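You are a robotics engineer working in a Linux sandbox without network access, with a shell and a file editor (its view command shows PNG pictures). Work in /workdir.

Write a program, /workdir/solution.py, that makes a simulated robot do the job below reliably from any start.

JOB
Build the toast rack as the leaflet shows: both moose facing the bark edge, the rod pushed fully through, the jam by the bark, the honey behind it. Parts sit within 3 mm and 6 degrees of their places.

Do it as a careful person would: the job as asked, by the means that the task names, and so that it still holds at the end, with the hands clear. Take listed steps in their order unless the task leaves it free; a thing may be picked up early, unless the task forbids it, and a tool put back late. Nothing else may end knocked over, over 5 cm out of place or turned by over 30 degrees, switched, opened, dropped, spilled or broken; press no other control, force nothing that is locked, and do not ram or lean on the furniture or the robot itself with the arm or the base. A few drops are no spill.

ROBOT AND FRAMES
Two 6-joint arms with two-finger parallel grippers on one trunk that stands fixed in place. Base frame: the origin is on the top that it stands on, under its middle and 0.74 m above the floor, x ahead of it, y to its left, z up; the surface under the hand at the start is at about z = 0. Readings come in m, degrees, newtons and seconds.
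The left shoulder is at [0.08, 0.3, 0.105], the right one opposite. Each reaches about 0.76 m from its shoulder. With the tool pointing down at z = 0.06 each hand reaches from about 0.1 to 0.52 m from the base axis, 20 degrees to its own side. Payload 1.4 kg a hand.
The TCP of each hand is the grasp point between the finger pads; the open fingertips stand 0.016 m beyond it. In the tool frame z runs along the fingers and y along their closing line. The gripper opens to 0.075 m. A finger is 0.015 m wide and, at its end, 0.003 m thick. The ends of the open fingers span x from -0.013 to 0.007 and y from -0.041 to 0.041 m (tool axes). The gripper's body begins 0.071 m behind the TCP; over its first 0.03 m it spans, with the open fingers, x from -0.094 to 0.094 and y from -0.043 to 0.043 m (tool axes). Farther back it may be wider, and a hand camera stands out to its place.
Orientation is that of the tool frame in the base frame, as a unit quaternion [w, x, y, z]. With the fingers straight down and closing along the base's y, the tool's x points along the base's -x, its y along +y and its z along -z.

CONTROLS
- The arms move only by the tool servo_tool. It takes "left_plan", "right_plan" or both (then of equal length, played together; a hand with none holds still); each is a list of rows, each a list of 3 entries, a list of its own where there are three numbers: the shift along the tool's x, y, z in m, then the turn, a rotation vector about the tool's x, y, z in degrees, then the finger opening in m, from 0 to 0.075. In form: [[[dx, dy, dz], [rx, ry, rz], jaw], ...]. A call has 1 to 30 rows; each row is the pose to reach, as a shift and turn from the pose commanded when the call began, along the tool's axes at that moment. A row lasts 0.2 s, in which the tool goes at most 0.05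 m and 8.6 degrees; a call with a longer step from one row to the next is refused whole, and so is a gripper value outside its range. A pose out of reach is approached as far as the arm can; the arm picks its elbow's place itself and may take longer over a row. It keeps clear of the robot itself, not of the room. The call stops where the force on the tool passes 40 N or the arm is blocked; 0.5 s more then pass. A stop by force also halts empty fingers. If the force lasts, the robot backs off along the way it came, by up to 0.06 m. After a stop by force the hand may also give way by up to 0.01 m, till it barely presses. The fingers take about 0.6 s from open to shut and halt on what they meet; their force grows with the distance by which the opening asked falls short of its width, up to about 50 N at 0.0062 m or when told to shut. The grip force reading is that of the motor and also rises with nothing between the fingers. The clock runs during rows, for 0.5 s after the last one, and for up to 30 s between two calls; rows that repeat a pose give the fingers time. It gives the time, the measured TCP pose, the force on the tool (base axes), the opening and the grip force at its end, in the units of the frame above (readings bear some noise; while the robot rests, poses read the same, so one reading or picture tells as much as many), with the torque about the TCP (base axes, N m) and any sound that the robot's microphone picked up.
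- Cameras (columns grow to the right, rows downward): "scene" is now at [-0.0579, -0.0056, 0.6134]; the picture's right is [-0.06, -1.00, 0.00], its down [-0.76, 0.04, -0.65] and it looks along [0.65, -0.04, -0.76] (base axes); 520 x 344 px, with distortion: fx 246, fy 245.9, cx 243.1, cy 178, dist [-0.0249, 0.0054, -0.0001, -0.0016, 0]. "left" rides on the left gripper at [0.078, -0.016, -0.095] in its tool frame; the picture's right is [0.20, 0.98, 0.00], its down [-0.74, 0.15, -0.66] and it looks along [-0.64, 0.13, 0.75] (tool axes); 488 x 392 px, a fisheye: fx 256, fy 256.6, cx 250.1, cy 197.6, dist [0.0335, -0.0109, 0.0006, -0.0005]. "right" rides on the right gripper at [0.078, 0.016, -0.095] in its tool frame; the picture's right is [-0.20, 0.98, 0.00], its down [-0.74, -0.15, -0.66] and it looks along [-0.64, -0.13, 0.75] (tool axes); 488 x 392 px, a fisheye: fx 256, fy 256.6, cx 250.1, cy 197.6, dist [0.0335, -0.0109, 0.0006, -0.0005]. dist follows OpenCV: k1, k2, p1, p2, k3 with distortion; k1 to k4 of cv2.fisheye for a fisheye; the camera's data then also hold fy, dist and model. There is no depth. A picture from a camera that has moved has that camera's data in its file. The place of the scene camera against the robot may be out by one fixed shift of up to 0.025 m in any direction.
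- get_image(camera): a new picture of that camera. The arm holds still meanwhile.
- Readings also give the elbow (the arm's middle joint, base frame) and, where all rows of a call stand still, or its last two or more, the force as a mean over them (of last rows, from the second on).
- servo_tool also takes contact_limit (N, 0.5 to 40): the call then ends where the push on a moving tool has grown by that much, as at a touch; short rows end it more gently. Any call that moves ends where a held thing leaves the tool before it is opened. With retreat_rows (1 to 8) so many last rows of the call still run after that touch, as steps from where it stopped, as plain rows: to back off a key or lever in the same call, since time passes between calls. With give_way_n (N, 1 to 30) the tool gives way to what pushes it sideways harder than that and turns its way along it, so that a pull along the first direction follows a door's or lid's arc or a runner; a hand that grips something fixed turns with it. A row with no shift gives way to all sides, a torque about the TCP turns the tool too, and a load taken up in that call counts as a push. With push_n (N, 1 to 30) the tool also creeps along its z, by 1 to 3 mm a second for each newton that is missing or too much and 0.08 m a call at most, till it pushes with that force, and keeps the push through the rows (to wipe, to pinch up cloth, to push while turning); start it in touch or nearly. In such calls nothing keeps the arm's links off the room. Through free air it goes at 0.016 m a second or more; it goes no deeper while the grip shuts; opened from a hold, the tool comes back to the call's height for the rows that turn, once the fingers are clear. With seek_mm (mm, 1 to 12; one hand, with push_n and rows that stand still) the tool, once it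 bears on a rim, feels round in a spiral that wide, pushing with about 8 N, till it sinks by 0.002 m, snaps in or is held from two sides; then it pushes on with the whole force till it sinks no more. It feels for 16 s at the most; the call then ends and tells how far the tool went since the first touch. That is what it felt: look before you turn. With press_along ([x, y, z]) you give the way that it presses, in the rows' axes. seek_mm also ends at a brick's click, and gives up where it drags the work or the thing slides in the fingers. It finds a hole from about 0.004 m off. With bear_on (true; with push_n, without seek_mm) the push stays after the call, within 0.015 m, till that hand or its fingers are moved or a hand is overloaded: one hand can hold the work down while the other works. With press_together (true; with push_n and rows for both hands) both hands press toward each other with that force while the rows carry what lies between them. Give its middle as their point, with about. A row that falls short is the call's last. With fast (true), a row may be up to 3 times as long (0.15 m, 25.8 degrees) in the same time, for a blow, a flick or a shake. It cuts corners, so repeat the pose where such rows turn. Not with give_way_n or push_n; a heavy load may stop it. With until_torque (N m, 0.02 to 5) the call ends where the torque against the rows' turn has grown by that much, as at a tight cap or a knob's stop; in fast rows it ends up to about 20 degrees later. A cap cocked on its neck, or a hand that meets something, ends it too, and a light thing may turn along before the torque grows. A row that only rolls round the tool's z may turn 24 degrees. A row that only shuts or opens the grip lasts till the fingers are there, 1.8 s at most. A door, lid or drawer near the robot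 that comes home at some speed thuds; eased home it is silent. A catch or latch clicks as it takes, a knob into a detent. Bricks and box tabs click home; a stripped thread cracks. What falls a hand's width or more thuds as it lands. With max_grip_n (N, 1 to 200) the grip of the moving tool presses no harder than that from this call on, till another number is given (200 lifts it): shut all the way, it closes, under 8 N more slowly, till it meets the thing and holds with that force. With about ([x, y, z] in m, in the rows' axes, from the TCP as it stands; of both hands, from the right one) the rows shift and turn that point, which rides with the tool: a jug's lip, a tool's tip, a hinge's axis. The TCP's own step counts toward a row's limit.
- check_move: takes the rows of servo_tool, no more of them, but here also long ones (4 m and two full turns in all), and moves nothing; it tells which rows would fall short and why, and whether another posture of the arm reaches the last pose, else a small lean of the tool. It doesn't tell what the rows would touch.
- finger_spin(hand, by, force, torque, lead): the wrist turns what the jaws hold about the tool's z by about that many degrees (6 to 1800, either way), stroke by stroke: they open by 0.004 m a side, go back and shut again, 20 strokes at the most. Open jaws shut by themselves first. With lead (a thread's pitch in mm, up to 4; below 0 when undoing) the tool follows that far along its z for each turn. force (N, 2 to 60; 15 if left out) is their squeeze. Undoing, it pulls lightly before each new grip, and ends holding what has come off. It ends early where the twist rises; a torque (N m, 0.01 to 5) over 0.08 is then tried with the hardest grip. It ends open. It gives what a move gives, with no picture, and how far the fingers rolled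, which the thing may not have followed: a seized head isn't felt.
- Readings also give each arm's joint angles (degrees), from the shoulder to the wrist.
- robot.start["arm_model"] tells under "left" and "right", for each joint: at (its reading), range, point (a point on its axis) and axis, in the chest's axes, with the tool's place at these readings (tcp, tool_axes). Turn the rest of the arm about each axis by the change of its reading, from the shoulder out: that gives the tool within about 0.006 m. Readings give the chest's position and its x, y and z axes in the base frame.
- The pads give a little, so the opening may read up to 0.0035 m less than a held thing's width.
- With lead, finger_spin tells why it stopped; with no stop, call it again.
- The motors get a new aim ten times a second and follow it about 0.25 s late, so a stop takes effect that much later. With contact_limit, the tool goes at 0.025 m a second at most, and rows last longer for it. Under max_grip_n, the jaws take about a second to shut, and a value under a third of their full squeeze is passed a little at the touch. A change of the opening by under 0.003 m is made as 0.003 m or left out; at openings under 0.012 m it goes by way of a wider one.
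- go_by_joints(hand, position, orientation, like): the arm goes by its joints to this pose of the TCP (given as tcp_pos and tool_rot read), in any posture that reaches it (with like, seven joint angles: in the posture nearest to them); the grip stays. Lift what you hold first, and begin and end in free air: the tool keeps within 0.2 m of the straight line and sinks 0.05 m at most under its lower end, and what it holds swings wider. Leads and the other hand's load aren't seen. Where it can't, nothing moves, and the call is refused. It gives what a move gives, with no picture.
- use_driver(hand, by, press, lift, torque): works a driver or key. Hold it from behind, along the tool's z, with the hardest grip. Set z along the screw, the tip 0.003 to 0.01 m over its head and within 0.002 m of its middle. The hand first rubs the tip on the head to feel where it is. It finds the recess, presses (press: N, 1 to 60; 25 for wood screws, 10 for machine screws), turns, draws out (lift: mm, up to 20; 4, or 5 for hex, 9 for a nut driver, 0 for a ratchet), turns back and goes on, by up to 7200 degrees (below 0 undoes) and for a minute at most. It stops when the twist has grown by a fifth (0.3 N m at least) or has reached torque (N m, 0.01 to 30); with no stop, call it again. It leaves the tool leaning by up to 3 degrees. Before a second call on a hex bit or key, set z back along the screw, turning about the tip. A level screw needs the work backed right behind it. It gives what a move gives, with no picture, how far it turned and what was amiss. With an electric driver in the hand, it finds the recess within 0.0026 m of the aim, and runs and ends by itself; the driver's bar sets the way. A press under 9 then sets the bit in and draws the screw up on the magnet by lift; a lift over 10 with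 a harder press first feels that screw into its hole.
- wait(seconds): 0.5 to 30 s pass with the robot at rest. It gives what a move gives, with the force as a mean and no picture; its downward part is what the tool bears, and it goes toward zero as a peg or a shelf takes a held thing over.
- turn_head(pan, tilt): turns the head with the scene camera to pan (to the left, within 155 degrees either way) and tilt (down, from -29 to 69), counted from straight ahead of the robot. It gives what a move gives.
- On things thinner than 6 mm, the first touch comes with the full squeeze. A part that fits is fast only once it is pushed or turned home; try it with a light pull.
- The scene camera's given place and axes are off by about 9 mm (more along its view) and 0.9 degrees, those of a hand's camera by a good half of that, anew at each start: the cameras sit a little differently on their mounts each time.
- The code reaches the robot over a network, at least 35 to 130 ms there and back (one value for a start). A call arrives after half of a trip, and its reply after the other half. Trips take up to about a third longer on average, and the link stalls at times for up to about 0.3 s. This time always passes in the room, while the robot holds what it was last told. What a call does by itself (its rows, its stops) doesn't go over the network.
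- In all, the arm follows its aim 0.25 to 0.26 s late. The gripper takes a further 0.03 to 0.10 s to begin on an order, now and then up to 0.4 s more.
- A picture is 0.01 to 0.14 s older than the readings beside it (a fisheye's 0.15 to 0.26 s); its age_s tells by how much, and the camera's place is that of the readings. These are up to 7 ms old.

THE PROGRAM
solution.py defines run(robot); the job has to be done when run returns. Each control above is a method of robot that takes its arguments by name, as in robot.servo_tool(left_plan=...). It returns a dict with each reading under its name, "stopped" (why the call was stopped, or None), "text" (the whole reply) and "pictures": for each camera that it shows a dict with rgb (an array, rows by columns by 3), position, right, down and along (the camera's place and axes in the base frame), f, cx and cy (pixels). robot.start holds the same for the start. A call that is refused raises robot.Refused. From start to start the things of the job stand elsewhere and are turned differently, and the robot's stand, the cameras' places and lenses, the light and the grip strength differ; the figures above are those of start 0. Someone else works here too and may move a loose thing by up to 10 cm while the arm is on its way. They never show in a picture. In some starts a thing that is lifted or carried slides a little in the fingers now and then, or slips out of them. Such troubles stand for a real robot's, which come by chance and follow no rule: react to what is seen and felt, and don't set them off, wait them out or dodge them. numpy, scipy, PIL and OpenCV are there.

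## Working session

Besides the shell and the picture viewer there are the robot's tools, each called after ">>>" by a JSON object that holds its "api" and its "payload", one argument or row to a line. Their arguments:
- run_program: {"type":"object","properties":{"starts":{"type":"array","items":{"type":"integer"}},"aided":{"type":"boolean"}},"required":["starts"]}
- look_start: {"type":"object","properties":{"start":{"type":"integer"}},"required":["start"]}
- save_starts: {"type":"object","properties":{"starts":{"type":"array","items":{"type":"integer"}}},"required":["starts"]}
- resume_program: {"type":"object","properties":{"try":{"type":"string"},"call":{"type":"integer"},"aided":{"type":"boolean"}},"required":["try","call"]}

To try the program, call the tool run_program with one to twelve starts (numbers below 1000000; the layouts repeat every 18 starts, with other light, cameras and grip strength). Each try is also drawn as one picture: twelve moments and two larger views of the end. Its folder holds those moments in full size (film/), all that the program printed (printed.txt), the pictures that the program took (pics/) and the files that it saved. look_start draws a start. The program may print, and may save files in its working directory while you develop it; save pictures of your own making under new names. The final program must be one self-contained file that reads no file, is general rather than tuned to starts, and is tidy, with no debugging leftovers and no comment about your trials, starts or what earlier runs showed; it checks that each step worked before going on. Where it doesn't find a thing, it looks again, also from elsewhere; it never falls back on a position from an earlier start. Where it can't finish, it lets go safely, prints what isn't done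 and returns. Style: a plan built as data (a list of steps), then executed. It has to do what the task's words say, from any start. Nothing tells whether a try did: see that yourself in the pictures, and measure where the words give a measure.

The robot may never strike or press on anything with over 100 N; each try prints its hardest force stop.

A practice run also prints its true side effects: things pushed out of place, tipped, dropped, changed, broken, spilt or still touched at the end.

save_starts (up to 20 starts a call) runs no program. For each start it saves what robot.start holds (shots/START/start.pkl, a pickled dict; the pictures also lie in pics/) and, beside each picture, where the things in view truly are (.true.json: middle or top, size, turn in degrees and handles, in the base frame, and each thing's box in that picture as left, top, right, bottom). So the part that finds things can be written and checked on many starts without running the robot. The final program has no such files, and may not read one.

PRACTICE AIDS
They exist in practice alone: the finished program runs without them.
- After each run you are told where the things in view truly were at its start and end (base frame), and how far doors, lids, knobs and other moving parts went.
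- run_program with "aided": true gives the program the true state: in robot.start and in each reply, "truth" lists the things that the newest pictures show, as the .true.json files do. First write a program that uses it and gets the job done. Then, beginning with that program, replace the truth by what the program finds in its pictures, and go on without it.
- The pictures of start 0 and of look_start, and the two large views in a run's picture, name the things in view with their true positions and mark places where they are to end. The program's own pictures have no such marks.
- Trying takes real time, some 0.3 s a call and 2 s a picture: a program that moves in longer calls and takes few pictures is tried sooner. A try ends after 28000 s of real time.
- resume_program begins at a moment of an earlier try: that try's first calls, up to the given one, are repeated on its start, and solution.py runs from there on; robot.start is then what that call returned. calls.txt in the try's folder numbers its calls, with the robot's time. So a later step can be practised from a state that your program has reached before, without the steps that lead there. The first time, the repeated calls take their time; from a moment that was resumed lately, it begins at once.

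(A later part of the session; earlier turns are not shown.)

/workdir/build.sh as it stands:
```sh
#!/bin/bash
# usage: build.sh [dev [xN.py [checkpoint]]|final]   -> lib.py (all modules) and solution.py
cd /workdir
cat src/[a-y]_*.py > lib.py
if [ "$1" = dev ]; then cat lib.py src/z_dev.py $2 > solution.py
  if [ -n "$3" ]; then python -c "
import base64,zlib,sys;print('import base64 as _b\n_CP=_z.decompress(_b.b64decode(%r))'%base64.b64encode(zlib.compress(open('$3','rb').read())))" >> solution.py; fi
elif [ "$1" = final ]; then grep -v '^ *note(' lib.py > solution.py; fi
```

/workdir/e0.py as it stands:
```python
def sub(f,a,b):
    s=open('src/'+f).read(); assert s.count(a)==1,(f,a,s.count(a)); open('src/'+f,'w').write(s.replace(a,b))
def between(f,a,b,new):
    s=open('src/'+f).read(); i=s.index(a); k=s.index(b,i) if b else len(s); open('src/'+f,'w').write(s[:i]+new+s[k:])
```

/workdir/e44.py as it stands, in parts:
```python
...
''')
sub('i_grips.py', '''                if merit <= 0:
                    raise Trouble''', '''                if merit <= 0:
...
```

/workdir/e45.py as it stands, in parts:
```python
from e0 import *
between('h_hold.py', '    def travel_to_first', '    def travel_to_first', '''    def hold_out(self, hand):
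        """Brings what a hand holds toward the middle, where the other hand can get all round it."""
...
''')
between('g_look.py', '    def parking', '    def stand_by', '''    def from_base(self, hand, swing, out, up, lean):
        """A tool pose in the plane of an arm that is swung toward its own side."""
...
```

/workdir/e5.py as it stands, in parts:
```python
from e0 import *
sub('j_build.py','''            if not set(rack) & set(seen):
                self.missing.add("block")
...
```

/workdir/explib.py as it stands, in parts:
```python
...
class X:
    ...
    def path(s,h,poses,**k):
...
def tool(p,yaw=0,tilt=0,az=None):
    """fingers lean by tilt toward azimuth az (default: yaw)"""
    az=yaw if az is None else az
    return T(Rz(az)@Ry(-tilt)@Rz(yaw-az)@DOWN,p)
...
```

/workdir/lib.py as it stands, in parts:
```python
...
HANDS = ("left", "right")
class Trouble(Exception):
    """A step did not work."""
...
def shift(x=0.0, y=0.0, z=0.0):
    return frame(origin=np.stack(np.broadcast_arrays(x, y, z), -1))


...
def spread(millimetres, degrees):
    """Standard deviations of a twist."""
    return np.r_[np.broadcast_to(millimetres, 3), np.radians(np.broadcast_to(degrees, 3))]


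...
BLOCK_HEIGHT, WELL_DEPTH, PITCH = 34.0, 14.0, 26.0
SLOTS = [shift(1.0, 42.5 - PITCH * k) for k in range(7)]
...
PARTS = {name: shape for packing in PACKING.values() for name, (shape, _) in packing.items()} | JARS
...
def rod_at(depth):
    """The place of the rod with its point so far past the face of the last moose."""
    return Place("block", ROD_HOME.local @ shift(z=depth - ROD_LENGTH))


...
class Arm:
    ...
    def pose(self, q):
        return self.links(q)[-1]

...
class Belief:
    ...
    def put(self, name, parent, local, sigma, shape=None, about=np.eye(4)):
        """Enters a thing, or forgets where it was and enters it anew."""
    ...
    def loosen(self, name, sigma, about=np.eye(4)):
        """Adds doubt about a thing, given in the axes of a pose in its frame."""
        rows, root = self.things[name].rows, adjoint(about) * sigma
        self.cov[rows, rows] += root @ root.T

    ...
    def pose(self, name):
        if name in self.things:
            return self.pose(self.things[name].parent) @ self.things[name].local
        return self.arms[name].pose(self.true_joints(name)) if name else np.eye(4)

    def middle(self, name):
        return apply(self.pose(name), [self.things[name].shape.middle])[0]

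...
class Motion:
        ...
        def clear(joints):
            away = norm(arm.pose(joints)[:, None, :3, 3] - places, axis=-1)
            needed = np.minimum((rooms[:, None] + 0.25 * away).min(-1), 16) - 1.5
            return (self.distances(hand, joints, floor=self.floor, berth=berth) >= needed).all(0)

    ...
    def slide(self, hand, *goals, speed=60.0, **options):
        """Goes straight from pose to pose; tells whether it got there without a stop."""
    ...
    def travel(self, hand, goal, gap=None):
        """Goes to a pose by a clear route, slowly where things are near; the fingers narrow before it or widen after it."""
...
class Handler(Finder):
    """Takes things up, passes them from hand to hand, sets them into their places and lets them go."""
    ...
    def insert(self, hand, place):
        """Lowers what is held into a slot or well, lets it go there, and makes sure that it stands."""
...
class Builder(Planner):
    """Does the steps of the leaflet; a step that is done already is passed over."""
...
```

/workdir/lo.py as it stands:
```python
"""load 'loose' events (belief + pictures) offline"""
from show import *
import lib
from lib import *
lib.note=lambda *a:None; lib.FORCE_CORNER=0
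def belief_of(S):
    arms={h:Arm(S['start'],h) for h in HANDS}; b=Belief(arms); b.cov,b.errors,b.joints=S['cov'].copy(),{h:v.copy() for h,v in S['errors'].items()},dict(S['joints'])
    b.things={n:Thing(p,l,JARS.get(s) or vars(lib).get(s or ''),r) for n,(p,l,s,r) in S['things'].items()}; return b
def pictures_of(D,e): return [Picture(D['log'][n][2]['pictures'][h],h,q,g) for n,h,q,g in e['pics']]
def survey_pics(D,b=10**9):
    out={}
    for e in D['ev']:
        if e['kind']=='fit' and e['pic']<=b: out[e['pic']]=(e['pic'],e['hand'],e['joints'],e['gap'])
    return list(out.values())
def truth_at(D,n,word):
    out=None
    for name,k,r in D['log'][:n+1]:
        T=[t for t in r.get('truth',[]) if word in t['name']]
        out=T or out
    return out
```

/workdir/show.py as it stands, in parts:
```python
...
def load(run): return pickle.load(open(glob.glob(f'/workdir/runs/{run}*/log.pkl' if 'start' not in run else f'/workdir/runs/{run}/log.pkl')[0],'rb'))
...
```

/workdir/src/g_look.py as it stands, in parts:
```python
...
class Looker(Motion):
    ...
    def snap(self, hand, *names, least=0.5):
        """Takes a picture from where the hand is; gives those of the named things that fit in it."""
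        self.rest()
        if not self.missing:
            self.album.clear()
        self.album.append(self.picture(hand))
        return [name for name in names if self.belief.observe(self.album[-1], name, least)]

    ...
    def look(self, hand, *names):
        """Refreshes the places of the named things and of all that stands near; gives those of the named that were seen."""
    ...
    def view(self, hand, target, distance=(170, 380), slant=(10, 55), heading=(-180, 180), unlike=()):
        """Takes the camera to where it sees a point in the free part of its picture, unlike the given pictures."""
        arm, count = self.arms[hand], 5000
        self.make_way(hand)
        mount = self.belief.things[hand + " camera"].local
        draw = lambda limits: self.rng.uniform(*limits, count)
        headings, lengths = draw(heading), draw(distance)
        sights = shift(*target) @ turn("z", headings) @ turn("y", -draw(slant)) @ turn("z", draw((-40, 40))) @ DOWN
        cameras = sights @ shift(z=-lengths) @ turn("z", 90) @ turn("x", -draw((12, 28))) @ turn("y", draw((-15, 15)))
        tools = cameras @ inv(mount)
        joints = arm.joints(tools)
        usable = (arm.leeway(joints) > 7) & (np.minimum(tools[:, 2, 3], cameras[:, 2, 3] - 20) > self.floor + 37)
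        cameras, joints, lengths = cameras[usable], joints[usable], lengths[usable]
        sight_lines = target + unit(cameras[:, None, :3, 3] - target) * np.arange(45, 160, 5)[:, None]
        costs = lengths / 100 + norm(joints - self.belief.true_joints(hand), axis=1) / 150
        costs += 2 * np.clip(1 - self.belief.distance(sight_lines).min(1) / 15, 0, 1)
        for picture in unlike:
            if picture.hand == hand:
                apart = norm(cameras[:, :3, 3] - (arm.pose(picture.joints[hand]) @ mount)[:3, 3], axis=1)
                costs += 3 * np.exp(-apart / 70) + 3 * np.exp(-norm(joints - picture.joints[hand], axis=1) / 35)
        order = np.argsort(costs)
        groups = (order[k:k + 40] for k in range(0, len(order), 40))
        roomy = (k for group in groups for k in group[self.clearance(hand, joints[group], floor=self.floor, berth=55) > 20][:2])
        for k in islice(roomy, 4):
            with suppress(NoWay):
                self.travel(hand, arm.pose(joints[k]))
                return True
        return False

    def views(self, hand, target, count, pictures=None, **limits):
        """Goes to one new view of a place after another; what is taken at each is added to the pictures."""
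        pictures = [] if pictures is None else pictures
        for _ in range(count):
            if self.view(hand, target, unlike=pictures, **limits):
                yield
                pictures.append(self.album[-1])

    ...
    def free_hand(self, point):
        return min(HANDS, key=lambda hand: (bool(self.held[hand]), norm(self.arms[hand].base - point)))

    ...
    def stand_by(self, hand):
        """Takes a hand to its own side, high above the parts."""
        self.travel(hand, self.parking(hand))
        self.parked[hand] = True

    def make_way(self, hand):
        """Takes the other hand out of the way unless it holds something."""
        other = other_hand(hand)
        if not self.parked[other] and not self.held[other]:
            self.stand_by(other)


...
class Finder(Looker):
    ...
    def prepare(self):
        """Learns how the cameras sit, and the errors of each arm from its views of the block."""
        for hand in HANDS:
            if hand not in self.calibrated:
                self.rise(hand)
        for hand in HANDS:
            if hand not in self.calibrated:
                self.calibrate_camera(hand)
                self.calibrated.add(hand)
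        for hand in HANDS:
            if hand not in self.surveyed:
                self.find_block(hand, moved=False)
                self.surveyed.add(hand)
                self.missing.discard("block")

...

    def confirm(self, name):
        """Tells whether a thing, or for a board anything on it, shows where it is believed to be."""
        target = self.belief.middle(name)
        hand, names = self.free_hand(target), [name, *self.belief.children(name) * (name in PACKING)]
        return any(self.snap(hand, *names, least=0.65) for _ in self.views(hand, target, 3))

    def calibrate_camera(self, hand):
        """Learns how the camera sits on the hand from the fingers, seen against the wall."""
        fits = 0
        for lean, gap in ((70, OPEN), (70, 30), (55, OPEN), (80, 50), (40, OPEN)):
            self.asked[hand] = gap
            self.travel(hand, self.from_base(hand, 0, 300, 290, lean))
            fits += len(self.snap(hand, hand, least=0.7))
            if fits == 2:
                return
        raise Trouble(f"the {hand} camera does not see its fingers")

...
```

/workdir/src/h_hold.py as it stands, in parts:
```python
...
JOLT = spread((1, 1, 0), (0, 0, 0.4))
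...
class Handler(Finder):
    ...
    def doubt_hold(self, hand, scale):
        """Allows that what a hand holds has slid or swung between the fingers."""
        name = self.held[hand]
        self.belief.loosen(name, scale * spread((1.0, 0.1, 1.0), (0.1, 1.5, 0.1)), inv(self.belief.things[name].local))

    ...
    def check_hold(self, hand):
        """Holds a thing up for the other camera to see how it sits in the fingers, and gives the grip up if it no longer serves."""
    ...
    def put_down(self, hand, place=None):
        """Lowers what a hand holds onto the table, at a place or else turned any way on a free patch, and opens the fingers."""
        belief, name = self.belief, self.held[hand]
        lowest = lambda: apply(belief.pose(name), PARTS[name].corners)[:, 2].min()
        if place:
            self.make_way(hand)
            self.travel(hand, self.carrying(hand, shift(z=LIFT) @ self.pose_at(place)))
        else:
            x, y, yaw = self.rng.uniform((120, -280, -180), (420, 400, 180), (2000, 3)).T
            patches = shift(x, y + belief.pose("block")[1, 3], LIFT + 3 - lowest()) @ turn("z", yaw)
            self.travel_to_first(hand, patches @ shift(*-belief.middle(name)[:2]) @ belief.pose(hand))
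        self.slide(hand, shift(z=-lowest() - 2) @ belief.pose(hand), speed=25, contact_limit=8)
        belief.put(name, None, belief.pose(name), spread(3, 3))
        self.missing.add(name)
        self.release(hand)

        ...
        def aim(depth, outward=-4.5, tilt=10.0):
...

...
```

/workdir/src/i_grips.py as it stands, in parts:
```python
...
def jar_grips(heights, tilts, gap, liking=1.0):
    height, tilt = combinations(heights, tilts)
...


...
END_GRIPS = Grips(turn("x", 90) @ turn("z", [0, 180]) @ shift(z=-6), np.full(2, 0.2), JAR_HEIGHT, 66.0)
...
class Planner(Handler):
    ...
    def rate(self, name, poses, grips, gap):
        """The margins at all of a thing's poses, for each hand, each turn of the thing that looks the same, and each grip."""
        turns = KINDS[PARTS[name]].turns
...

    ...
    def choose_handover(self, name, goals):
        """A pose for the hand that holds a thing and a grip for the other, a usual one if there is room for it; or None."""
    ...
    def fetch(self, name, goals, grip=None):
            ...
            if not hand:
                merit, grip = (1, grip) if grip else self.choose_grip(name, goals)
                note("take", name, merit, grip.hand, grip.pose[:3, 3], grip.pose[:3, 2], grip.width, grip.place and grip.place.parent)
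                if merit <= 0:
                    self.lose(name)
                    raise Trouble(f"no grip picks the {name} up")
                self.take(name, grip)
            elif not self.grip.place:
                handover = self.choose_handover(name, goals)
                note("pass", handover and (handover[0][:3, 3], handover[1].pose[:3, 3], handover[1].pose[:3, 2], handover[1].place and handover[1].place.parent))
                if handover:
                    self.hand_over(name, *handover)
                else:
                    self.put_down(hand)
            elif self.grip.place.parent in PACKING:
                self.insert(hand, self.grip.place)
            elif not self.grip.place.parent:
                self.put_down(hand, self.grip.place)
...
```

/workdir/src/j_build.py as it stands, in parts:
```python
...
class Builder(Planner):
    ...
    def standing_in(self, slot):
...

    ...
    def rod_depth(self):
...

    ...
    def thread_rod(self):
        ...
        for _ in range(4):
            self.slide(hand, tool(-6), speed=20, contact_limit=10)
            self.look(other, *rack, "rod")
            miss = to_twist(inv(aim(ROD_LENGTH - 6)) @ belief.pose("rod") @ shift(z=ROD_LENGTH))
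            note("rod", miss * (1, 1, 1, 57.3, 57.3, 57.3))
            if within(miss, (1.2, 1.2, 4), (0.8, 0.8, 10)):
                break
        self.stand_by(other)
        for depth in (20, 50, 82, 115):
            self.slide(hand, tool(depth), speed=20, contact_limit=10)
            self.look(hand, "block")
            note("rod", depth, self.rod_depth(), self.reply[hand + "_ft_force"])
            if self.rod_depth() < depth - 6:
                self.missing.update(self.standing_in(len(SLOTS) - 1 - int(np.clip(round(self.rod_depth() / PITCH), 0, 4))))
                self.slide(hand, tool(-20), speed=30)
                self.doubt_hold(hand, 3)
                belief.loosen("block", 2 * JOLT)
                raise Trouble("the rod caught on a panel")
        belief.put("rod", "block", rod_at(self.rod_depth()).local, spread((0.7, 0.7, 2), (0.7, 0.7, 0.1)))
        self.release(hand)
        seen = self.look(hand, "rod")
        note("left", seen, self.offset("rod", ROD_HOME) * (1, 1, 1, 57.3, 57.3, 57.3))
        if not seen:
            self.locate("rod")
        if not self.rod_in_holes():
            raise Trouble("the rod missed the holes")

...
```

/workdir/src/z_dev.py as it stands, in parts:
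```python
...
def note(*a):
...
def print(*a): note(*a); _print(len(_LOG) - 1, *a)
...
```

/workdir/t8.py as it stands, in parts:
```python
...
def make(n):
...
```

```bash
cd /workdir && sed -n 1,200p show.py | head -70; python show.py 029_start108 pics 566 570 573 582 586 589
```

```text
"""show.py RUN [list A B] | [pics n1 n2 ..] """
import sys,pickle,numpy as np,cv2,glob
np.set_printoptions(precision=1,suppress=True,linewidth=220)
def load(run): return pickle.load(open(glob.glob(f'/workdir/runs/{run}*/log.pkl' if 'start' not in run else f'/workdir/runs/{run}/log.pkl')[0],'rb'))
def listing(D,a=0,b=10**9,only=None):
    for e in D['ev']:
        if a<=e['n']<=b:
            if e['kind']=='note': print(e['n'],'#',e['text'])
            elif e['kind']=='fit' and only!='notes' and not (only=='bad' and e['ok']): f=e['fit']; print(e['n'],f"p{e['pic']}",e['hand'][0],e['name'],'ok' if e['ok'] else 'NO',f[2],f"{f[3]:.2f} m{e['maha']:.0f}",f[0]*[1,1,1,57.3,57.3,57.3])
def image(D,n,s=1.5,crop=None,marks=True):
    p=list(D['log'][n][2]['pictures'].values())[0]; im=(255*(p['rgb'][:,:,::-1]/255.)**0.7).astype(np.uint8); im=cv2.resize(im,None,fx=s,fy=s,interpolation=cv2.INTER_CUBIC)
    last={}
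    for e in D['ev']:
        if e['kind']=='fit' and e['pic']==n and 'px' in e: last[e['name']]=e
    for e in last.values() if marks else []:
        for x,o,f in zip(e['px'],e['off'],e['found']):
            c=((0,255,0) if e['ok'] else (0,255,255)) if f and abs(o)<.9 else (0,0,255)
            cv2.circle(im,tuple(np.round((x+.5)*s-.5).astype(int).tolist()),1 if s>2 else 0,c,-1 if s>2 else 2)
    im=np.ascontiguousarray(im[::-1,::-1])
    if crop: im=np.ascontiguousarray(im[int(crop[1]*s):int(crop[3]*s),int(crop[0]*s):int(crop[2]*s)])
    cv2.putText(im,str(n),(5,22),0,0.7,(0,255,255),2); return im
def sheet(ims,cols,out='/workdir/v/a.png'):
    ims=list(ims)
    while len(ims)%cols: ims.append(ims[0]*0)
    cv2.imwrite(out,np.vstack([np.hstack(ims[r*cols:r*cols+cols]) for r in range(len(ims)//cols)]))
def allpics(D,a=0,b=10**9): return [i for i,e in enumerate(D['log']) if e[0]=='get_image' and a<=i<=b]
if __name__=='__main__':
    D=load(sys.argv[1]); m=sys.argv[2]; a=[int(x) for x in sys.argv[3:]]
    if m in('list','notes','bad'): listing(D,*a,only=m)
    elif m=='range': ids=allpics(D,*a); c=3 if len(ids)<=6 else 4 if len(ids)<=12 else 5; sheet([image(D,n,{3:1.2,4:.9,5:.75}[c]) for n in ids],c)
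    elif m=='pics': c=min(len(a),2 if len(a)<=4 else 3); sheet([image(D,n,{1:2.5,2:1.7,3:1.2}[c]) for n in a],c)
def state(D):
    S=D['state']; print({k:(tuple(np.round(v[:3,3]).astype(int).tolist()),round(float(np.degrees(np.arctan2(v[1,0],v[0,0]))),1)) for k,v in S['poses'].items() if 'b' in k or k in('jam','honey')})
    with np.printoptions(precision=2): print(np.hstack([S['errors']['left'],S['errors']['right']])); print({h:v*[1,1,1,57.3,57.3,57.3] for h,v in S['mounts'].items()})
```

View /workdir/v/a.png

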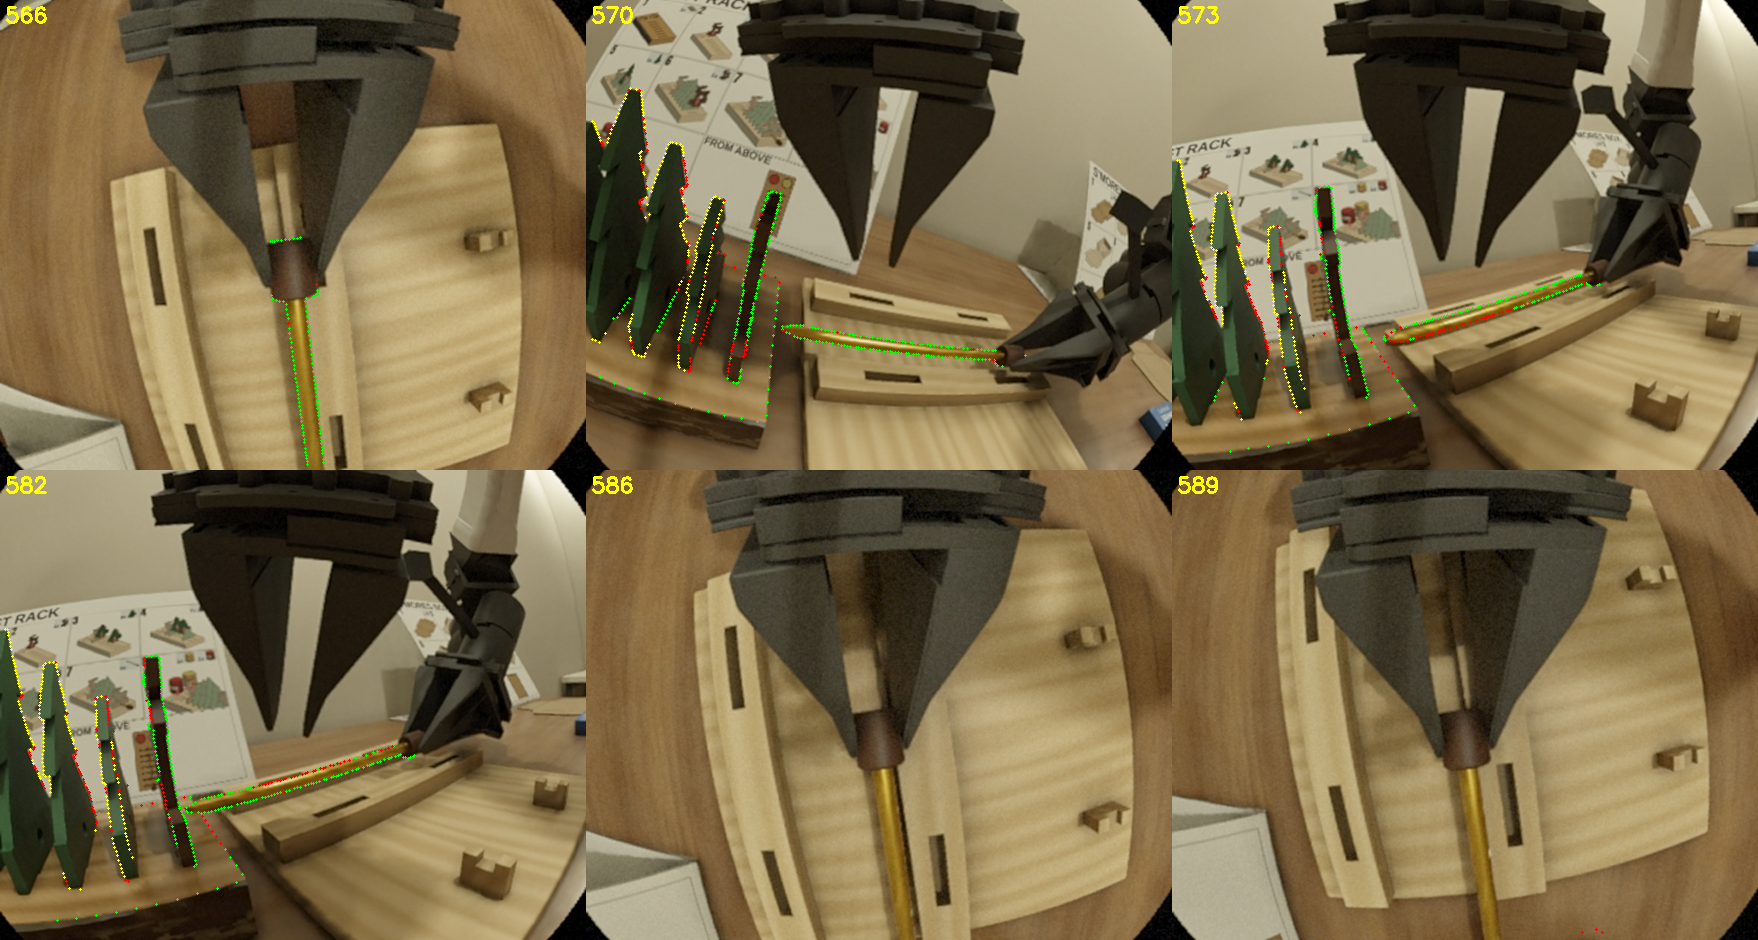

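```bash
cd /workdir && python show.py 029_start108 list 561 599 | cut -c1-150 | grep -v "fir \|first moose"
```

```text
561 # shut 17.6
566 p566 r rod ok 105 0.99 m9 [-0.3 -2.3  0.1  0.6  0.9  0. ]
566 p566 r second moose NO 0 0.00 m0 [0. 0. 0. 0. 0. 0.]
570 p570 l block ok 56 0.77 m3 [-1.8 -2.4  0.3 -0.4  0.1  0. ]
570 p570 l second moose ok 93 0.82 m0 [-0.1 -0.   0.  -0.   0.  -0. ]
570 p570 l rod ok 123 0.95 m3 [-1.3  1.2  0.8 -0.6 -0.1  0.2]
573 p573 l block ok 47 0.84 m4 [-2.  -0.8  0.1 -0.3  0.1  0.1]
573 p573 l second moose ok 95 0.81 m2 [-0.1  0.   0.2 -0.1  0.1 -0. ]
573 p573 l rod ok 97 0.72 m2 [-0.3  0.3 -0.2  0.4 -0.3 -0.1]
573 # helper ['block', 'second moose', 'rod', 'block', 'second moose', 'rod']
576 p576 l block ok 23 0.74 m0 [-0.2 -0.2  0.  -0.   0.  -0. ]
576 p576 l second moose ok 97 0.82 m1 [ 0.   0.1  0.1 -0.1  0.  -0. ]
576 p576 l rod ok 99 0.74 m6 [-0.1  0.2  0.2 -0.4 -0.2 -0.1]
576 # rod [-0.5  2.6 -0.2 -0.3 -0.2  0.2]
579 p579 l block ok 20 0.69 m0 [-0.2 -0.1  0.1 -0.   0.  -0. ]
579 p579 l second moose ok 96 0.83 m1 [ 0.   0.1  0.1 -0.   0.  -0. ]
579 p579 l rod ok 99 0.72 m7 [ 0.2  0.2  0.4 -0.4 -0.2 -0. ]
579 # rod [-0.9  1.5  0.1 -0.4 -0.3 -0. ]
582 p582 l block ok 17 0.65 m0 [-0.1 -0.2 -0.1  0.   0.1 -0.1]
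582 p582 l second moose ok 95 0.82 m0 [ 0.1  0.   0.  -0.   0.  -0. ]
582 p582 l rod ok 101 0.73 m5 [ 0.3  0.1  0.3 -0.3 -0.2 -0. ]
582 # rod [-0.  -0.3  1.2 -0.  -0.  -0.3]
586 p586 r block NO 0 0.00 m0 [0. 0. 0. 0. 0. 0.]
586 p586 r second moose NO 0 0.00 m0 [0. 0. 0. 0. 0. 0.]
586 # rod 20 14.81 [2.1, -7.0, -0.2]
589 p589 r block NO 0 0.00 m0 [0. 0. 0. 0. 0. 0.]
589 p589 r second moose NO 0 0.00 m0 [0. 0. 0. 0. 0. 0.]
589 # rod 50 49.51 [0.0, -5.0, -0.5]
592 p592 r block NO 0 0.00 m0 [-0.  0. -0.  0.  0.  0.]
592 p592 r second moose NO 0 0.00 m3 [-2.1  1.1  0.3  0.1  0.2  0.2]
592 # rod 82 80.09 [1.6, -6.9, -0.3]
595 p595 r block NO 0 0.00 m0 [ 0. -0.  0.  0.  0. -0.]
595 p595 r second moose NO 0 0.00 m0 [-0. -0. -0. -0.  0. -0.]
595 # rod 115 115.68 [2.3, -5.6, -0.8]
599 p599 r rod NO 10 0.12 m1 [-0.5  0.1 -0.6 -0.   0.4  0.1]
599 p599 r block NO 1 0.03 m0 [-0.4  0.2 -0.   0.   0.   0. ]
599 p599 r second moose NO 14 0.11 m9 [-3.5  1.6 -0.4  0.1  0.1  0.5]
599 # left [] [  0.    0.  -56.3  -0.    0.   -0. ]
```

```bash
cd /workdir && cat > t38.py <<'EOF'
from show import *
import glob,os,re
for d in sorted(glob.glob('runs/*')):
    if not os.path.exists(d+'/log.pkl') or int(d[5:8])<int(sys.argv[1]): continue
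    D=load(d[5:]); E=D['ev']
    for h in [e for e in E if e['kind']=='note' and e['text'].startswith('helper')]:
        n=h['n']; sh=[f"{e['fit'][3]:.2f}"[1:] for e in E if e['kind']=='fit' and e['name']=='rod' and n-13<=e['n']<=n+4 and e['hand']=='left']
        st=[e for e in E if e['kind']=='note' and re.match(r'rod \d',e['text']) and n<e['n']<n+32]
        seen=''.join('B' if any(f['kind']=='fit' and f['n']==e['n'] and f['ok'] for f in E) else '-' for e in st)
        print(d[5:],n,' '.join(sh),'|',' '.join(f"{float(e['text'].split()[2])-float(e['text'].split()[1]):.0f}/{eval(e['text'][e['text'].index('['):])[1]:.0f}N" for e in st),seen)
EOF
python t38.py 23; grep -n "^ROD\|^HOLE\|^KNOB\|^PITCH\|^TONES\|^def rod_at" -A2 src/a_kit.py | head -40
```

```text
025_start56 366 .58 .88 .98 | -1/-2N 1/-1N -2/-0N 1/1N ---B
025_start58 314 .65 .63 .71 | 0/-0N -2/-0N 1/-0N 0/-0N ---B
025_start59 367 .76 .71 .85 | -1/-1N 1/-2N 0/-2N -1/-1N ---B
025_start60 419 .76 .77 .67 | -3/-0N 0/-1N -1/-1N -2/-3N ---B
025_start61 349 .78 .92 .83 | -1/-1N -1/-1N 1/-1N -1/-0N ----
025_start62 302 .93 .82 .88 | -1/-0N 1/0N 0/1N -0/-0N --BB
025_start63 374 .81 .89 .90 | -1/-0N -1/-0N 1/-2N -2/-1N ---B
025_start64 389 .84 | 1/-0N -
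025_start64 405 .76 .82 | 1/-0N -1/-0N 0/-0N -1/-0N ---B
025_start65 414 .63 .82 .90 | 1/-0N -1/-0N 1/-1N -0/-1N ----
025_start66 345 .78 .85 .74 | -2/1N 0/-1N -1/-0N -2/-1N ---B
025_start67 329 .84 |  
025_start67 345 .90 |  
025_start67 361 .71 |  
025_start67 377 .87 |  
025_start67 393 .94 |  
025_start67 409 .85 |  
025_start67 425 .93 |  
025_start67 441 .91 |  
025_start67 457 .96 | -14/-6N -
025_start67 476 .59 .66 .77 | -14/-6N -
025_start67 500 .89 |  
025_start67 516 .92 | -0/-0N 2/-1N -0/-1N ---
025_start67 532 .80 .82 | -0/-0N 2/-1N -0/-1N -2/-1N ---B
026_start57 325 .84 .68 .71 .70 | 0/-1N 0/-0N -1/-1N 1/-2N ---B
026_start67 315 .55 .81 .76 | -1/0N 2/-0N 1/-0N -2/1N ---B
027_start57 91 .80 .78 .92 .94 | 0/-1N 1/-0N -1/-0N -2/-1N ----
028_start101 465 .96 .84 .80 .85 | -1/-1N 1/-1N -1/-1N -0/-0N ----
028_start102 581 .59 .68 .82 .89 | -3/-0N 0/-1N -1/0N -5/-4N ----
028_start104 647 .79 .78 .68 | -0/-1N -0/-0N 2/-0N -3/0N ---B
028_start105 1101 .57 .65 .90 .94 | 0/1N -0/-0N 0/-1N -1/-1N ----
029_start106 562 .58 .90 .90 | 1/-1N 1/0N 0/1N -1/-0N ---B
029_start107 648 .74 .75 .82 .83 | -1/0N -0/-0N -0/-0N -1/0N ----
029_start108 573 .95 .72 .74 | -5/-7N -0/-5N -2/-7N 1/-6N ----
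029_start109 779 .82 .75 .89 .43 | -2/-1N 1/-2N -0/-2N -1/-1N ---B
029_start110 639 .66 .65 .87 .80 | 1/-1N 0/-2N -1/-1N -1/-2N ----
029_start111 544 .94 .81 .80 .78 | 1/-0N -2/-1N 1/-1N -1/-1N ----
108:TONES = np.float32([(0.8, 0.9, 0.3), (-0.571, -0.643, -0.214), (-2.5, 2.5, 0), (2.5, -4.167, 0), (2, -2, 0), (-6, 10, -4),
109-                    (0, 2.5, -2.5), (1.5, -0.5, 0)])
110-
--
287:ROD_LENGTH, KNOB_LENGTH = 172.0, 22.0
288:ROD = Lathe([(7.5, -KNOB_LENGTH, BROWN), (9, 1.5 - KNOB_LENGTH, BROWN), (9, 0, BROWN),
289-             *((3.8, z, AMBER) for z in (0, 40, 80, 120, ROD_LENGTH - 9)), (1.1, ROD_LENGTH, AMBER)])
290-
--
308:ROD_HOME = Place("block", SLOTS[-1] @ shift(0, -THICKNESS / 2, HOLE_HEIGHT) @ turn("x", -90))
309-
310-
311:def rod_at(depth):
312-    """The place of the rod with its point so far past the face of the last moose."""
313-    return Place("block", ROD_HOME.local @ shift(z=depth - ROD_LENGTH))
```

```bash
cd /workdir && python show.py 029_start109 notes 940 990 | cut -c1-170; python show.py 029_start110 notes 188 310 | cut -c1-170; python show.py 029_start111 notes 598 760 | cut -c1-170; python t17.py 029_start109 $(python show.py 029_start109 notes 950 970 | grep loose | head -1 | cut -d' ' -f1) | head -3
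```

```text
941 # at ['honey'] [ 0.5  1.1  1.1 -0.3 -0.3 -0.1]
942 # shut 41.9
948 # DROP honey [319.4 277.7 108. ]
948 # Setback at 'set the honey into the well behind it': the honey slipped out of the left hand
966 # loose honey [309.2 273.9  25. ] True [293.6 259.8  48.5] [0.3 0.4 0.9] [-0.5 -0.7  0.5] None
966 # take honey 0.0 left [ 0.  0. 20.] [ 0.9  0.  -0.5] 42.6 block
966 # Setback at 'set the honey into the well behind it': no grip picks the honey up
984 # loose honey [300.4 272.1  25. ] True [294.6 260.7  49.3] [0.3 0.4 0.9] [-0.5 -0.7  0.5] None
984 # take honey 0.0 left [ 0.  0. 20.] [ 0.9  0.  -0.5] 42.6 block
984 # Setback at 'set the honey into the well behind it': no grip picks the honey up
188 # DROP second medium fir [428.1 -51.6 164.9]
188 # Setback at 'set a medium fir into slot 3': the second medium fir slipped out of the left hand
206 # loose second medium fir [ 413.8 -162.1   25. ] True [ 429.  -190.1   12.4] [-0.4  0.  -0.9] [ 0.3 -1.  -0.2] None
206 # take second medium fir 1 right [ 44.4 -12.5   7.2] [-0.4  0.9  0.1] 26.34 None
210 # before ['second medium fir']
213 # at ['second medium fir'] [ 1.5 -0.3 -1.2  0.2  0.   0.2]
214 # shut 20.7
215 # Setback at 'set a medium fir into slot 3': the fingers missed the second medium fir
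236 # loose second medium fir [ 430.  -191.4   12.6] True [ 426.8 -203.2   11.9] [-0.4  0.2 -0.9] [-0.1 -1.  -0.1] None
236 # take second medium fir 1 right [ 44.4 -12.5   7.2] [-0.4  0.9  0.1] 26.34 None
239 # before ['second medium fir']
242 # at ['second medium fir'] [-0.7  0.7 -0.7  0.2  0.4  0.1]
243 # shut 20.7
244 # Setback at 'set a medium fir into slot 3': the fingers missed the second medium fir
265 # loose second medium fir [ 426.7 -204.3   12.2] True [ 422.9 -212.7    9.9] [ 0.3 -0.3  0.9] [-0.4 -0.9 -0.1] None
265 # take second medium fir 1 right [-48.2  17.1   5.8] [ 0.8 -0.6  0.3] 26.34 None
268 # before ['second medium fir']
271 # at ['second medium fir'] [ 0.  -0.1 -1.   0.5  0.2 -0.2]
272 # shut 0.0
273 # Setback at 'set a medium fir into slot 3': the fingers missed the second medium fir
294 # loose second medium fir [ 420.6 -211.3   10.8] True [ 425.4 -211.6    9.5] [-0.2  0.1 -1. ] [-0.4 -0.9  0. ] None
294 # take second medium fir 1 right [ -0.  -12.   73.2] [ 0.   1.  -0.1] 37.83 None
298 # before ['second medium fir']
301 # at ['second medium fir'] [ 1.3  1.3 -0.3 -0.   0.5  0.2]
302 # shut 36.8
304 # pass (array([214.3,  17.4,  99.2]), array([ 7.9,  0. , -4.6]), array([-1. ,  0. , -0.2]), None)
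598 # DROP jam [330.1 225.9  82.6]
598 # Setback at 'set the jam into the well by the bark': the jam slipped out of the left hand
616 # loose jam [357.9 215.3  25. ] True [353.6 211.7  47.6] [-0.4  0.3  0.9] [ 0.7 -0.5  0.5] None
616 # take jam 0.0 left [ 0.  0. 14.] [-0.5 -0.8  0.3] 42.6 None
620 # before ['jam']
623 # at ['jam'] [-0.2  0.4 -1.5  0.2 -0.5  0.2]
624 # shut 41.8
626 # pass (array([231.8,  80.4, 175.4]), array([ 0.,  0., 20.]), array([-0.,  0., -1.]), None)
634 # before ['jam']
635 # STOP 17 (right hand): the force on the tool changed by as much as []
637 # at ['jam'] [  6.3   0.1 -29.7  -7.2   2.6   0.2]
638 # STOP 10 (right hand): the force on the tool changed by as much as []
640 # at ['jam'] [  9.7   1.1 -27.5  -7.2   3.5   0.8]
643 # at [] [  8.7   1.  -22.   -6.2   2.7   0.7]
643 # shut 68.6
644 # Setback at 'set the jam into the well by the bark': the fingers missed the jam
646 # pass None
647 # STOP 21 (left hand): the force on the tool changed by as much as  []
668 # loose jam [242.2 174.3  61. ] True [201.9 188.5  22.2] [-0. -0.  1.] [-1.  -0.1 -0. ] None
668 # take jam 0.43 left [ 0.  0. 20.] [-0.  -0.7 -0.7] 42.6 block
672 # before []
691 # loose jam [201.9 188.5  22.2] False
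706 # loose jam [103.  180.6  25. ] True [ 97.7 177.9  22.3] [0. 0. 1.] [-0.8 -0.6  0. ] None
706 # Setback at 'set the jam into the well by the bark': the jam was not where it had been
708 # take jam 0.01 right [0. 0. 4.] [-0.  -0.9 -0.5] 42.6 None
712 # before ['jam']
713 # STOP  ['right hand out of reach, approached as far as the arm can']
713 # Setback at 'set the jam into the well by the bark': the right arm fell short
718 # take jam 0.01 left [  0.   0. -10.] [-0.  -0.7  0.7] 42.6 None
719 # STOP  ['left hand out of reach, approached as far as the arm can']
720 # STOP  ['left hand out of reach, approached as far as the arm can']
721 # STOP  ['left hand out of reach, approached as far as the arm can']
721 # Setback at 'set the jam into the well by the bark': the left hand found no clear way
726 # take jam 0.01 right [ 3.   5.2 -0. ] [-0.5 -0.9  0. ] 49.0 None
730 # before ['jam']
733 # at ['jam'] [ 0.1  0.2  0.  -0.   0.1 -0.2]
734 # shut 48.4
736 # pass (array([ 227.3, -127.9,  199.9]), array([  0.,   0., -18.]), array([-0., -0.,  1.]), None)
742 # before ['jam']
745 # at ['jam'] [ 2.9  0.8  1.8 -0.4  0.5 -0.2]
746 # shut 40.9
753 # second opinion False 0 [-0.  -2.6 -1.3  0.6 -0.   0. ]
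966 None 0.04 [0.0, 0.53, 0.41] [283.9 249.   40.3] [0.0, -0.01, 1.0]
966 None 0.04 [0.0, 0.56, 0.0] [298.2 267.   32.4] [-0.0, 0.0, 1.0]
966 None 0 [0.35, 0.35, 0.0] [298.6 261.9  49.4] [-0.37, -0.1, 0.92]
```

View /workdir/v/a.png

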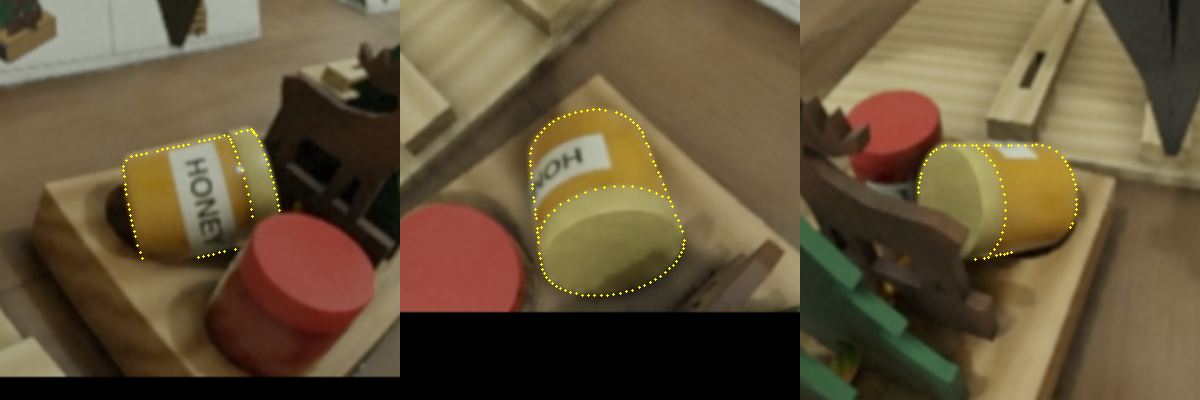

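```bash
cd /workdir && python - <<'EOF'
import sys; sys.path.insert(0,'/workdir')
from lo import *
D=load('029_start109')
for n in (966,984,1002,1020,1056): print(n,[(t['centre'],t['tilt']) for t in truth_at(D,n,'honey')],[(t['centre'],t['tilt']) for t in truth_at(D,n,'jam')])
EOF
python show.py 029_start109 notes 1000 1060 | grep loose | cut -c1-150; python show.py 029_start111 notes 750 830 | cut -c1-150 | head -20
```

```text
966 [([0.309, 0.255, 0.05], 61)] [([0.259, 0.268, 0.045], 0)]
984 [([0.309, 0.255, 0.05], 61)] [([0.259, 0.268, 0.045], 0)]
1002 [([0.309, 0.255, 0.05], 61)] [([0.259, 0.268, 0.045], 0)]
1020 [([0.309, 0.255, 0.05], 61)] [([0.259, 0.268, 0.045], 0)]
1056 [([0.309, 0.255, 0.05], 61)] [([0.259, 0.268, 0.045], 0)]
1002 # loose honey [301.1 269.7  25. ] True [293.4 260.3  48.3] [0.3 0.4 0.9] [-0.5 -0.7  0.5] None
1020 # loose honey [300.1 261.2  25. ] True [294.2 260.5  48.8] [0.3 0.4 0.9] [-0.5 -0.7  0.5] None
1038 # loose honey [309.  274.8  25. ] True [293.4 260.9  48.1] [0.2 0.5 0.9] [-0.5 -0.7  0.5] None
1056 # loose honey [300.3 259.7  25. ] True [294.6 259.7  49.1] [0.3 0.4 0.9] [-0.5 -0.7  0.5] None
753 # second opinion False 0 [-0.  -2.6 -1.3  0.6 -0.   0. ]
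765 # second opinion True 3 [-0.3 -2.5 -1.5 -0.3 -0.3  0. ]
766 # pass (array([232.2, 109.1, 271.2]), array([ 0.,  0., 20.]), array([ 0.9,  0. , -0.5]), 'block')
773 # before ['jam']
776 # at ['jam'] [ 1.6  1.5 -0.4 -0.1  0.1  0.4]
777 # shut 41.1
785 # second opinion False 0 [0.7 0.  1.1 0.  0.1 0. ]
797 # second opinion True 3 [-1.   0.   0.3  0.1  0.2 -0. ]
801 # way in ['block', 'jam']
804 # hover 0 0 [-0.2 -3.2 -4.2 -0.7 -0.1  0.1]
807 # hover 0 0 [ 0.5  1.   3.7  0.3 -0.1 -0.2]
810 # hover 0 0 [-0.3 -0.5 -1.  -0.   0.  -0.2]
811 # down 14.33 [-1.6, 0.4, 1.7]
811 # height -0.33
815 # placed jam ['jam'] [ 0.6  0.6  0.7 -0.   0.   0. ]
815 # take honey 0.8 left [ 0.  0. 20.] [ 0.  0. -1.] 42.6 block
820 # before ['honey']
823 # at ['honey'] [2.3 0.1 0.8 0.  0.1 0.1]
824 # shut 41.6
830 # DROP honey [336.9 267.2  94.7]
```

```bash
cd /workdir && cat > e46.py <<'EOF'
from e0 import *
between('g_look.py', '    def confirm', '    def calibrate_camera', '''    def confirm(self, name):
        """Tells whether a thing or anything on it shows where it is believed to be; a block with panels in it has to show one."""
        target, children = self.belief.middle(name), self.belief.children(name)
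        hand, weak = self.free_hand(target), {"block"} if self.missing.isdisjoint(children) and children else set()
        return any(set(self.snap(hand, name, *children, least=0.65)) - weak for _ in self.views(hand, target, 3))

''')
sub('g_look.py', 'weak = self.free_hand(target), {"block"} if self.missing.isdisjoint(children) and children else set()', 'weak = self.free_hand(target), {"block"} if set(children) - self.missing else set()')
between('j_build.py', '        self.stand_by(other)\n        for depth in (20', '        belief.put("rod", "block", rod_at(self.rod_depth()).local', '''        for depth in (20, 50, 82, 115):
            self.make_way(hand)
            self.slide(hand, tool(depth), speed=20, contact_limit=10)
            self.look(hand, "block")
            note("rod", depth, self.rod_depth(), self.reply[hand + "_ft_force"])
            shoved = aim(0)[:3, 2] @ self.reply[hand + "_ft_force"] < -3.5 and not self.confirm(*self.standing_in(0))
            if shoved or self.rod_depth() < depth - 6:
                self.missing.update(self.standing_in(len(SLOTS) - 1 - int(np.clip(round(self.rod_depth() / PITCH), 0, 4))))
                self.missing.update(["block"] * shoved)
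                self.make_way(hand)
                self.slide(hand, tool(-20), speed=30)
                self.doubt_hold(hand, 3)
                belief.loosen("block", 2 * JOLT)
                raise Trouble("the rod caught on a panel")
        self.make_way(hand)
''')
sub('i_grips.py', '''                handover = self.choose_handover(name, goals)
''', '''                if self.misgrips:
                    self.check_hold(hand)
                handover = self.choose_handover(name, goals)
''')
sub('h_hold.py', '''        if place:
            self.make_way(hand)
            self.travel(''', '''        self.make_way(hand)
        if place:
            self.travel(''')
sub('j_build.py', '''        for hand in HANDS:
            with suppress(Trouble, self.robot.Refused):
                if self.held''', '''        for hand in HANDS * 3:
            with suppress(Trouble, self.robot.Refused):
                if self.held''')
EOF
python e46.py && ./build.sh && cat > t39.py <<'EOF'
"""offline: grips from a checkpoint: t39.py cp layout name"""
from t8 import *
from lo import belief_of
S=pickle.load(open(sys.argv[1],'rb')); j=make(int(sys.argv[2])%18); name=sys.argv[3]
b=belief_of(S); j.arms=b.arms; j.belief=b; j.fence=S['attrs']['fence']
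if name not in b.things:
    from show import load
    e=[e for e in load(sys.argv[1].split('/')[1])['ev'] if e['kind']=='loose' and e['ok'] and e['n']<=int(sys.argv[1].split('_')[-1][:-4])][-1]
    b.put(name,None,e['pose'],spread(1,1),PARTS[name])
for gap in (68.6,54,50,48,46):
    g=jar_grips((-18,-14,-7,0,7,14,20),range(0,360,15),gap); m=j.rate(name,[b.pose(name)],g,gap); print(gap,m.max((1,2)),(m>0).sum())
g=END_GRIPS; print(j.rate(name,[b.pose(name)],g,g.gap).max())
EOF
python t39.py runs/029_start109/cp_trouble_966.pkl 109 honey
```

```text
68.6 [0. 0.] 0
54 [0. 0.] 0
50 [0. 0.] 0
48 [0. 0.] 0
46 [0. 0.] 0
0.0
```

```bash
cd /workdir && cat > x5.py <<'EOF'
_car=Handler.carrying; _BAD=[1]
def _carrying(j,hand,pose):
    t=_car(j,hand,pose)
    return shift(7,0,0)@t if _BAD and j.held[hand]=='rod' else t
Handler.carrying=_carrying
_rec2=Builder.recover
def _recover2(j,t): _BAD.clear(); _rec2(j,t)
Builder.recover=_recover2
EOF
ls runs/025_start58/cp_step8* runs/025_start63/cp_step8*; ./build.sh dev x5.py runs/025_start58/cp_step8_*.pkl
```

```text
runs/025_start58/cp_step8_292.pkl
runs/025_start63/cp_step8_353.pkl
```

>>> {"api": "resume_program", "payload": {
  "try": "025_start58",
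  "call": 292,
  "aided": true
}}

```text
start 58: the program ran to its end; ended at 731 s after 195 calls; force stops 0; side effects: none; picture: runs/030_start58/film.png
truly, at the start (base frame, m): slotted maple block middle [0.319, 0.118, 0.017], turned -91.0 degrees; moose end panel middle [0.339, 0.452, 0.065], turned -95.0 degrees; small fir divider middle [0.353, -0.112, 0.058], turned -83.0 degrees; medium fir divider middle [0.437, -0.102, 0.068], turned -83.0 degrees; tall fir divider middle [0.413, 0.329, 0.078], turned -95.0 degrees; medium fir divider middle [0.452, -0.217, 0.068], turned -83.0 degrees; small fir divider middle [0.367, -0.227, 0.058], turned -83.0 degrees; moose end panel middle [0.329, 0.337, 0.065], turned -95.0 degrees; brass tie rod middle [0.261, -0.182, 0.027], turned -83.0 degrees; mini jam jar middle [0.226, 0.493, 0.035], turned 1.0 degrees; mini honey jar middle [0.193, 0.157, 0.025], turned 156.0 degrees; moose parts board middle [0.329, 0.395, 0.013], turned -95.0 degrees; fir parts board middle [0.355, -0.17, 0.014], turned -83.0 degrees; cracker pack middle [0.28, -0.537, 0.011], turned -88.0 degrees; marshmallow pack middle [0.18, -0.553, 0.012], turned -94.0 degrees; brown pizza box left lid wing middle [0.383, -0.662, 0.002], turned to 0.0 degrees (shut 90.0, open 0.0)
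truly, at the end (base frame, m): slotted maple block middle [0.319, 0.119, 0.017], turned -91.0 degrees; moose end panel middle [0.318, 0.006, 0.073], turned -1.0 degrees; small fir divider middle [0.32, 0.135, 0.066], turned -1.0 degrees; medium fir divider middle [0.32, 0.11, 0.076], turned -1.0 degrees; tall fir divider middle [0.319, 0.084, 0.086], turned 179.0 degrees; medium fir divider middle [0.319, 0.058, 0.076], turned -2.0 degrees; small fir divider middle [0.318, 0.032, 0.066], turned 179.0 degrees; moose end panel middle [0.32, 0.162, 0.073], turned -1.0 degrees; brass tie rod middle [0.319, 0.078, 0.044], turned -91.0 degrees; mini jam jar middle [0.292, 0.217, 0.045], turned 1.0 degrees; mini honey jar middle [0.35, 0.215, 0.045], turned -74.0 degrees; moose parts board middle [0.329, 0.395, 0.013], turned -95.0 degrees; cracker pack middle [0.28, -0.537, 0.011], turned -88.0 degrees; marshmallow pack middle [0.18, -0.553, 0.012], turned -94.0 degrees; fir parts board middle [0.355, -0.17, 0.014], turned -83.0 degrees; milk chocolate middle [0.095, -0.555, 0.008], turned -87.0 degrees
truly, parts that move: brown pizza box left lid wing turns from 90 (shut) to 0 (open) degrees: 0 at the start, 0 to 0 on the way, 0 at the end
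48 Setback at 'thread the rod through the panels': the rod caught on a panel
154 Setback at 'set the honey into the well behind it': the honey does not stand right
195 The toast rack is built.
cpu 15 calls 196 time 731
```

```bash
cd /workdir && python show.py 030_start58 notes | cut -c1-170
```

```text
1 # take rod 0.99 right [ -0.   -5.8 -12.6] [0.  1.  0.3] 18.0 block
6 # before ['rod']
9 # at ['rod'] [-0.3  0.2  0.3 -0.2 -0.3 -0.1]
10 # shut 17.5
24 # helper ['block', 'first moose', 'rod', 'block', 'first moose', 'rod', 'block', 'first moose', 'rod']
27 # rod [ 7.2 -3.   0.7  0.8  0.   0.3]
30 # rod [ 6.7  2.5 -0.9 -0.7 -0.  -0.2]
33 # rod [ 6.7  0.3 -0.4 -0.2  0.  -0. ]
36 # rod [ 6.9  0.6 -0.5 -0.2 -0.1 -0.1]
40 # rod 20 4.53 [-0.8, -6.7, 0.6]
48 # Setback at 'thread the rod through the panels': the rod caught on a panel
68 # helper ['block', 'first moose', 'rod', 'block', 'first moose', 'rod', 'block', 'first moose', 'rod']
71 # rod [ 0.  -1.8  0.9  0.6  0.1 -0.2]
74 # rod [ 1.   0.4 -0.2  0.   0.2 -0.1]
78 # rod 20 18.49 [-1.0, -1.6, -0.1]
81 # rod 50 50.04 [-0.4, -0.5, -1.6]
84 # rod 82 82.53 [-0.6, 0.7, -0.4]
87 # rod 115 113.54 [-0.9, -0.7, -0.4]
91 # left ['rod'] [ -1.    0.4 -61.    0.1   0.6  -0. ]
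99 # push 6.0 [ 1.3 -0.4  5.3]
104 # pushed ['rod'] [-0.7  0.6 -0.6  0.1  0.1 -0. ]
107 # pushed ['rod', 'rod'] [-0.6  1.1 -0.2 -0.2 -0.2 -0. ]
107 # take jam 0.8 left [ 0.  0. 20.] [ 0.  0. -1.] 42.6 block
112 # before ['jam']
115 # at ['jam'] [ 0.4 -0.2  0.9  0.4  0.2  0.1]
116 # shut 41.4
121 # way in ['block', 'jam']
124 # hover 0 0 [ 0.3 -0.3  0.8  0.2 -0.1 -0.1]
125 # down 15.6 [0.4, 0.2, -0.7]
125 # height -1.6
129 # placed jam ['jam'] [ 0.1  0.3 -1.3 -0.2  1.  -0. ]
129 # take honey 0.8 left [ 0.  0. 20.] [-0. -0. -1.] 42.6 block
134 # before ['honey']
137 # at ['honey'] [-0.3  0.4 -0.3  0.  -0.2  0. ]
138 # shut 41.2
143 # way in ['block', 'honey']
146 # hover 0 0 [-0.4 -0.1  0.9  0.1  0.4  0.4]
147 # down 16.08 [0.5, -0.2, 1.6]
147 # height -2.08
151 # placed honey ['honey'] [-0.4 -0.5 -3.1  0.5 -1.1 -0. ]
154 # Setback at 'set the honey into the well behind it': the honey does not stand right
156 # take honey 0.8 left [ 0.  0. 20.] [-0. -0. -1.] 42.6 block
161 # before ['honey']
164 # at ['honey'] [-0.1  0.5 -0.4 -0.3 -0.  -0.4]
165 # shut 41.2
169 # way in ['block', 'honey']
172 # hover 0 0 [-0.3  0.4  1.1  0.1  0.1 -0.1]
173 # down 15.85 [0.4, -0.8, 0.6]
173 # height -1.85
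177 # placed honey ['honey'] [-0.8  0.2 -3.1  0.5 -1.8 -0. ]
193 # inspect {'first moose': 4, 'second moose': 4, 'tall fir': 4, 'first small fir': 3, 'second small fir': 4, 'first medium fir': 4, 'second medium fir': 3, 'rod': 2, '
195 # The toast rack is built.
```

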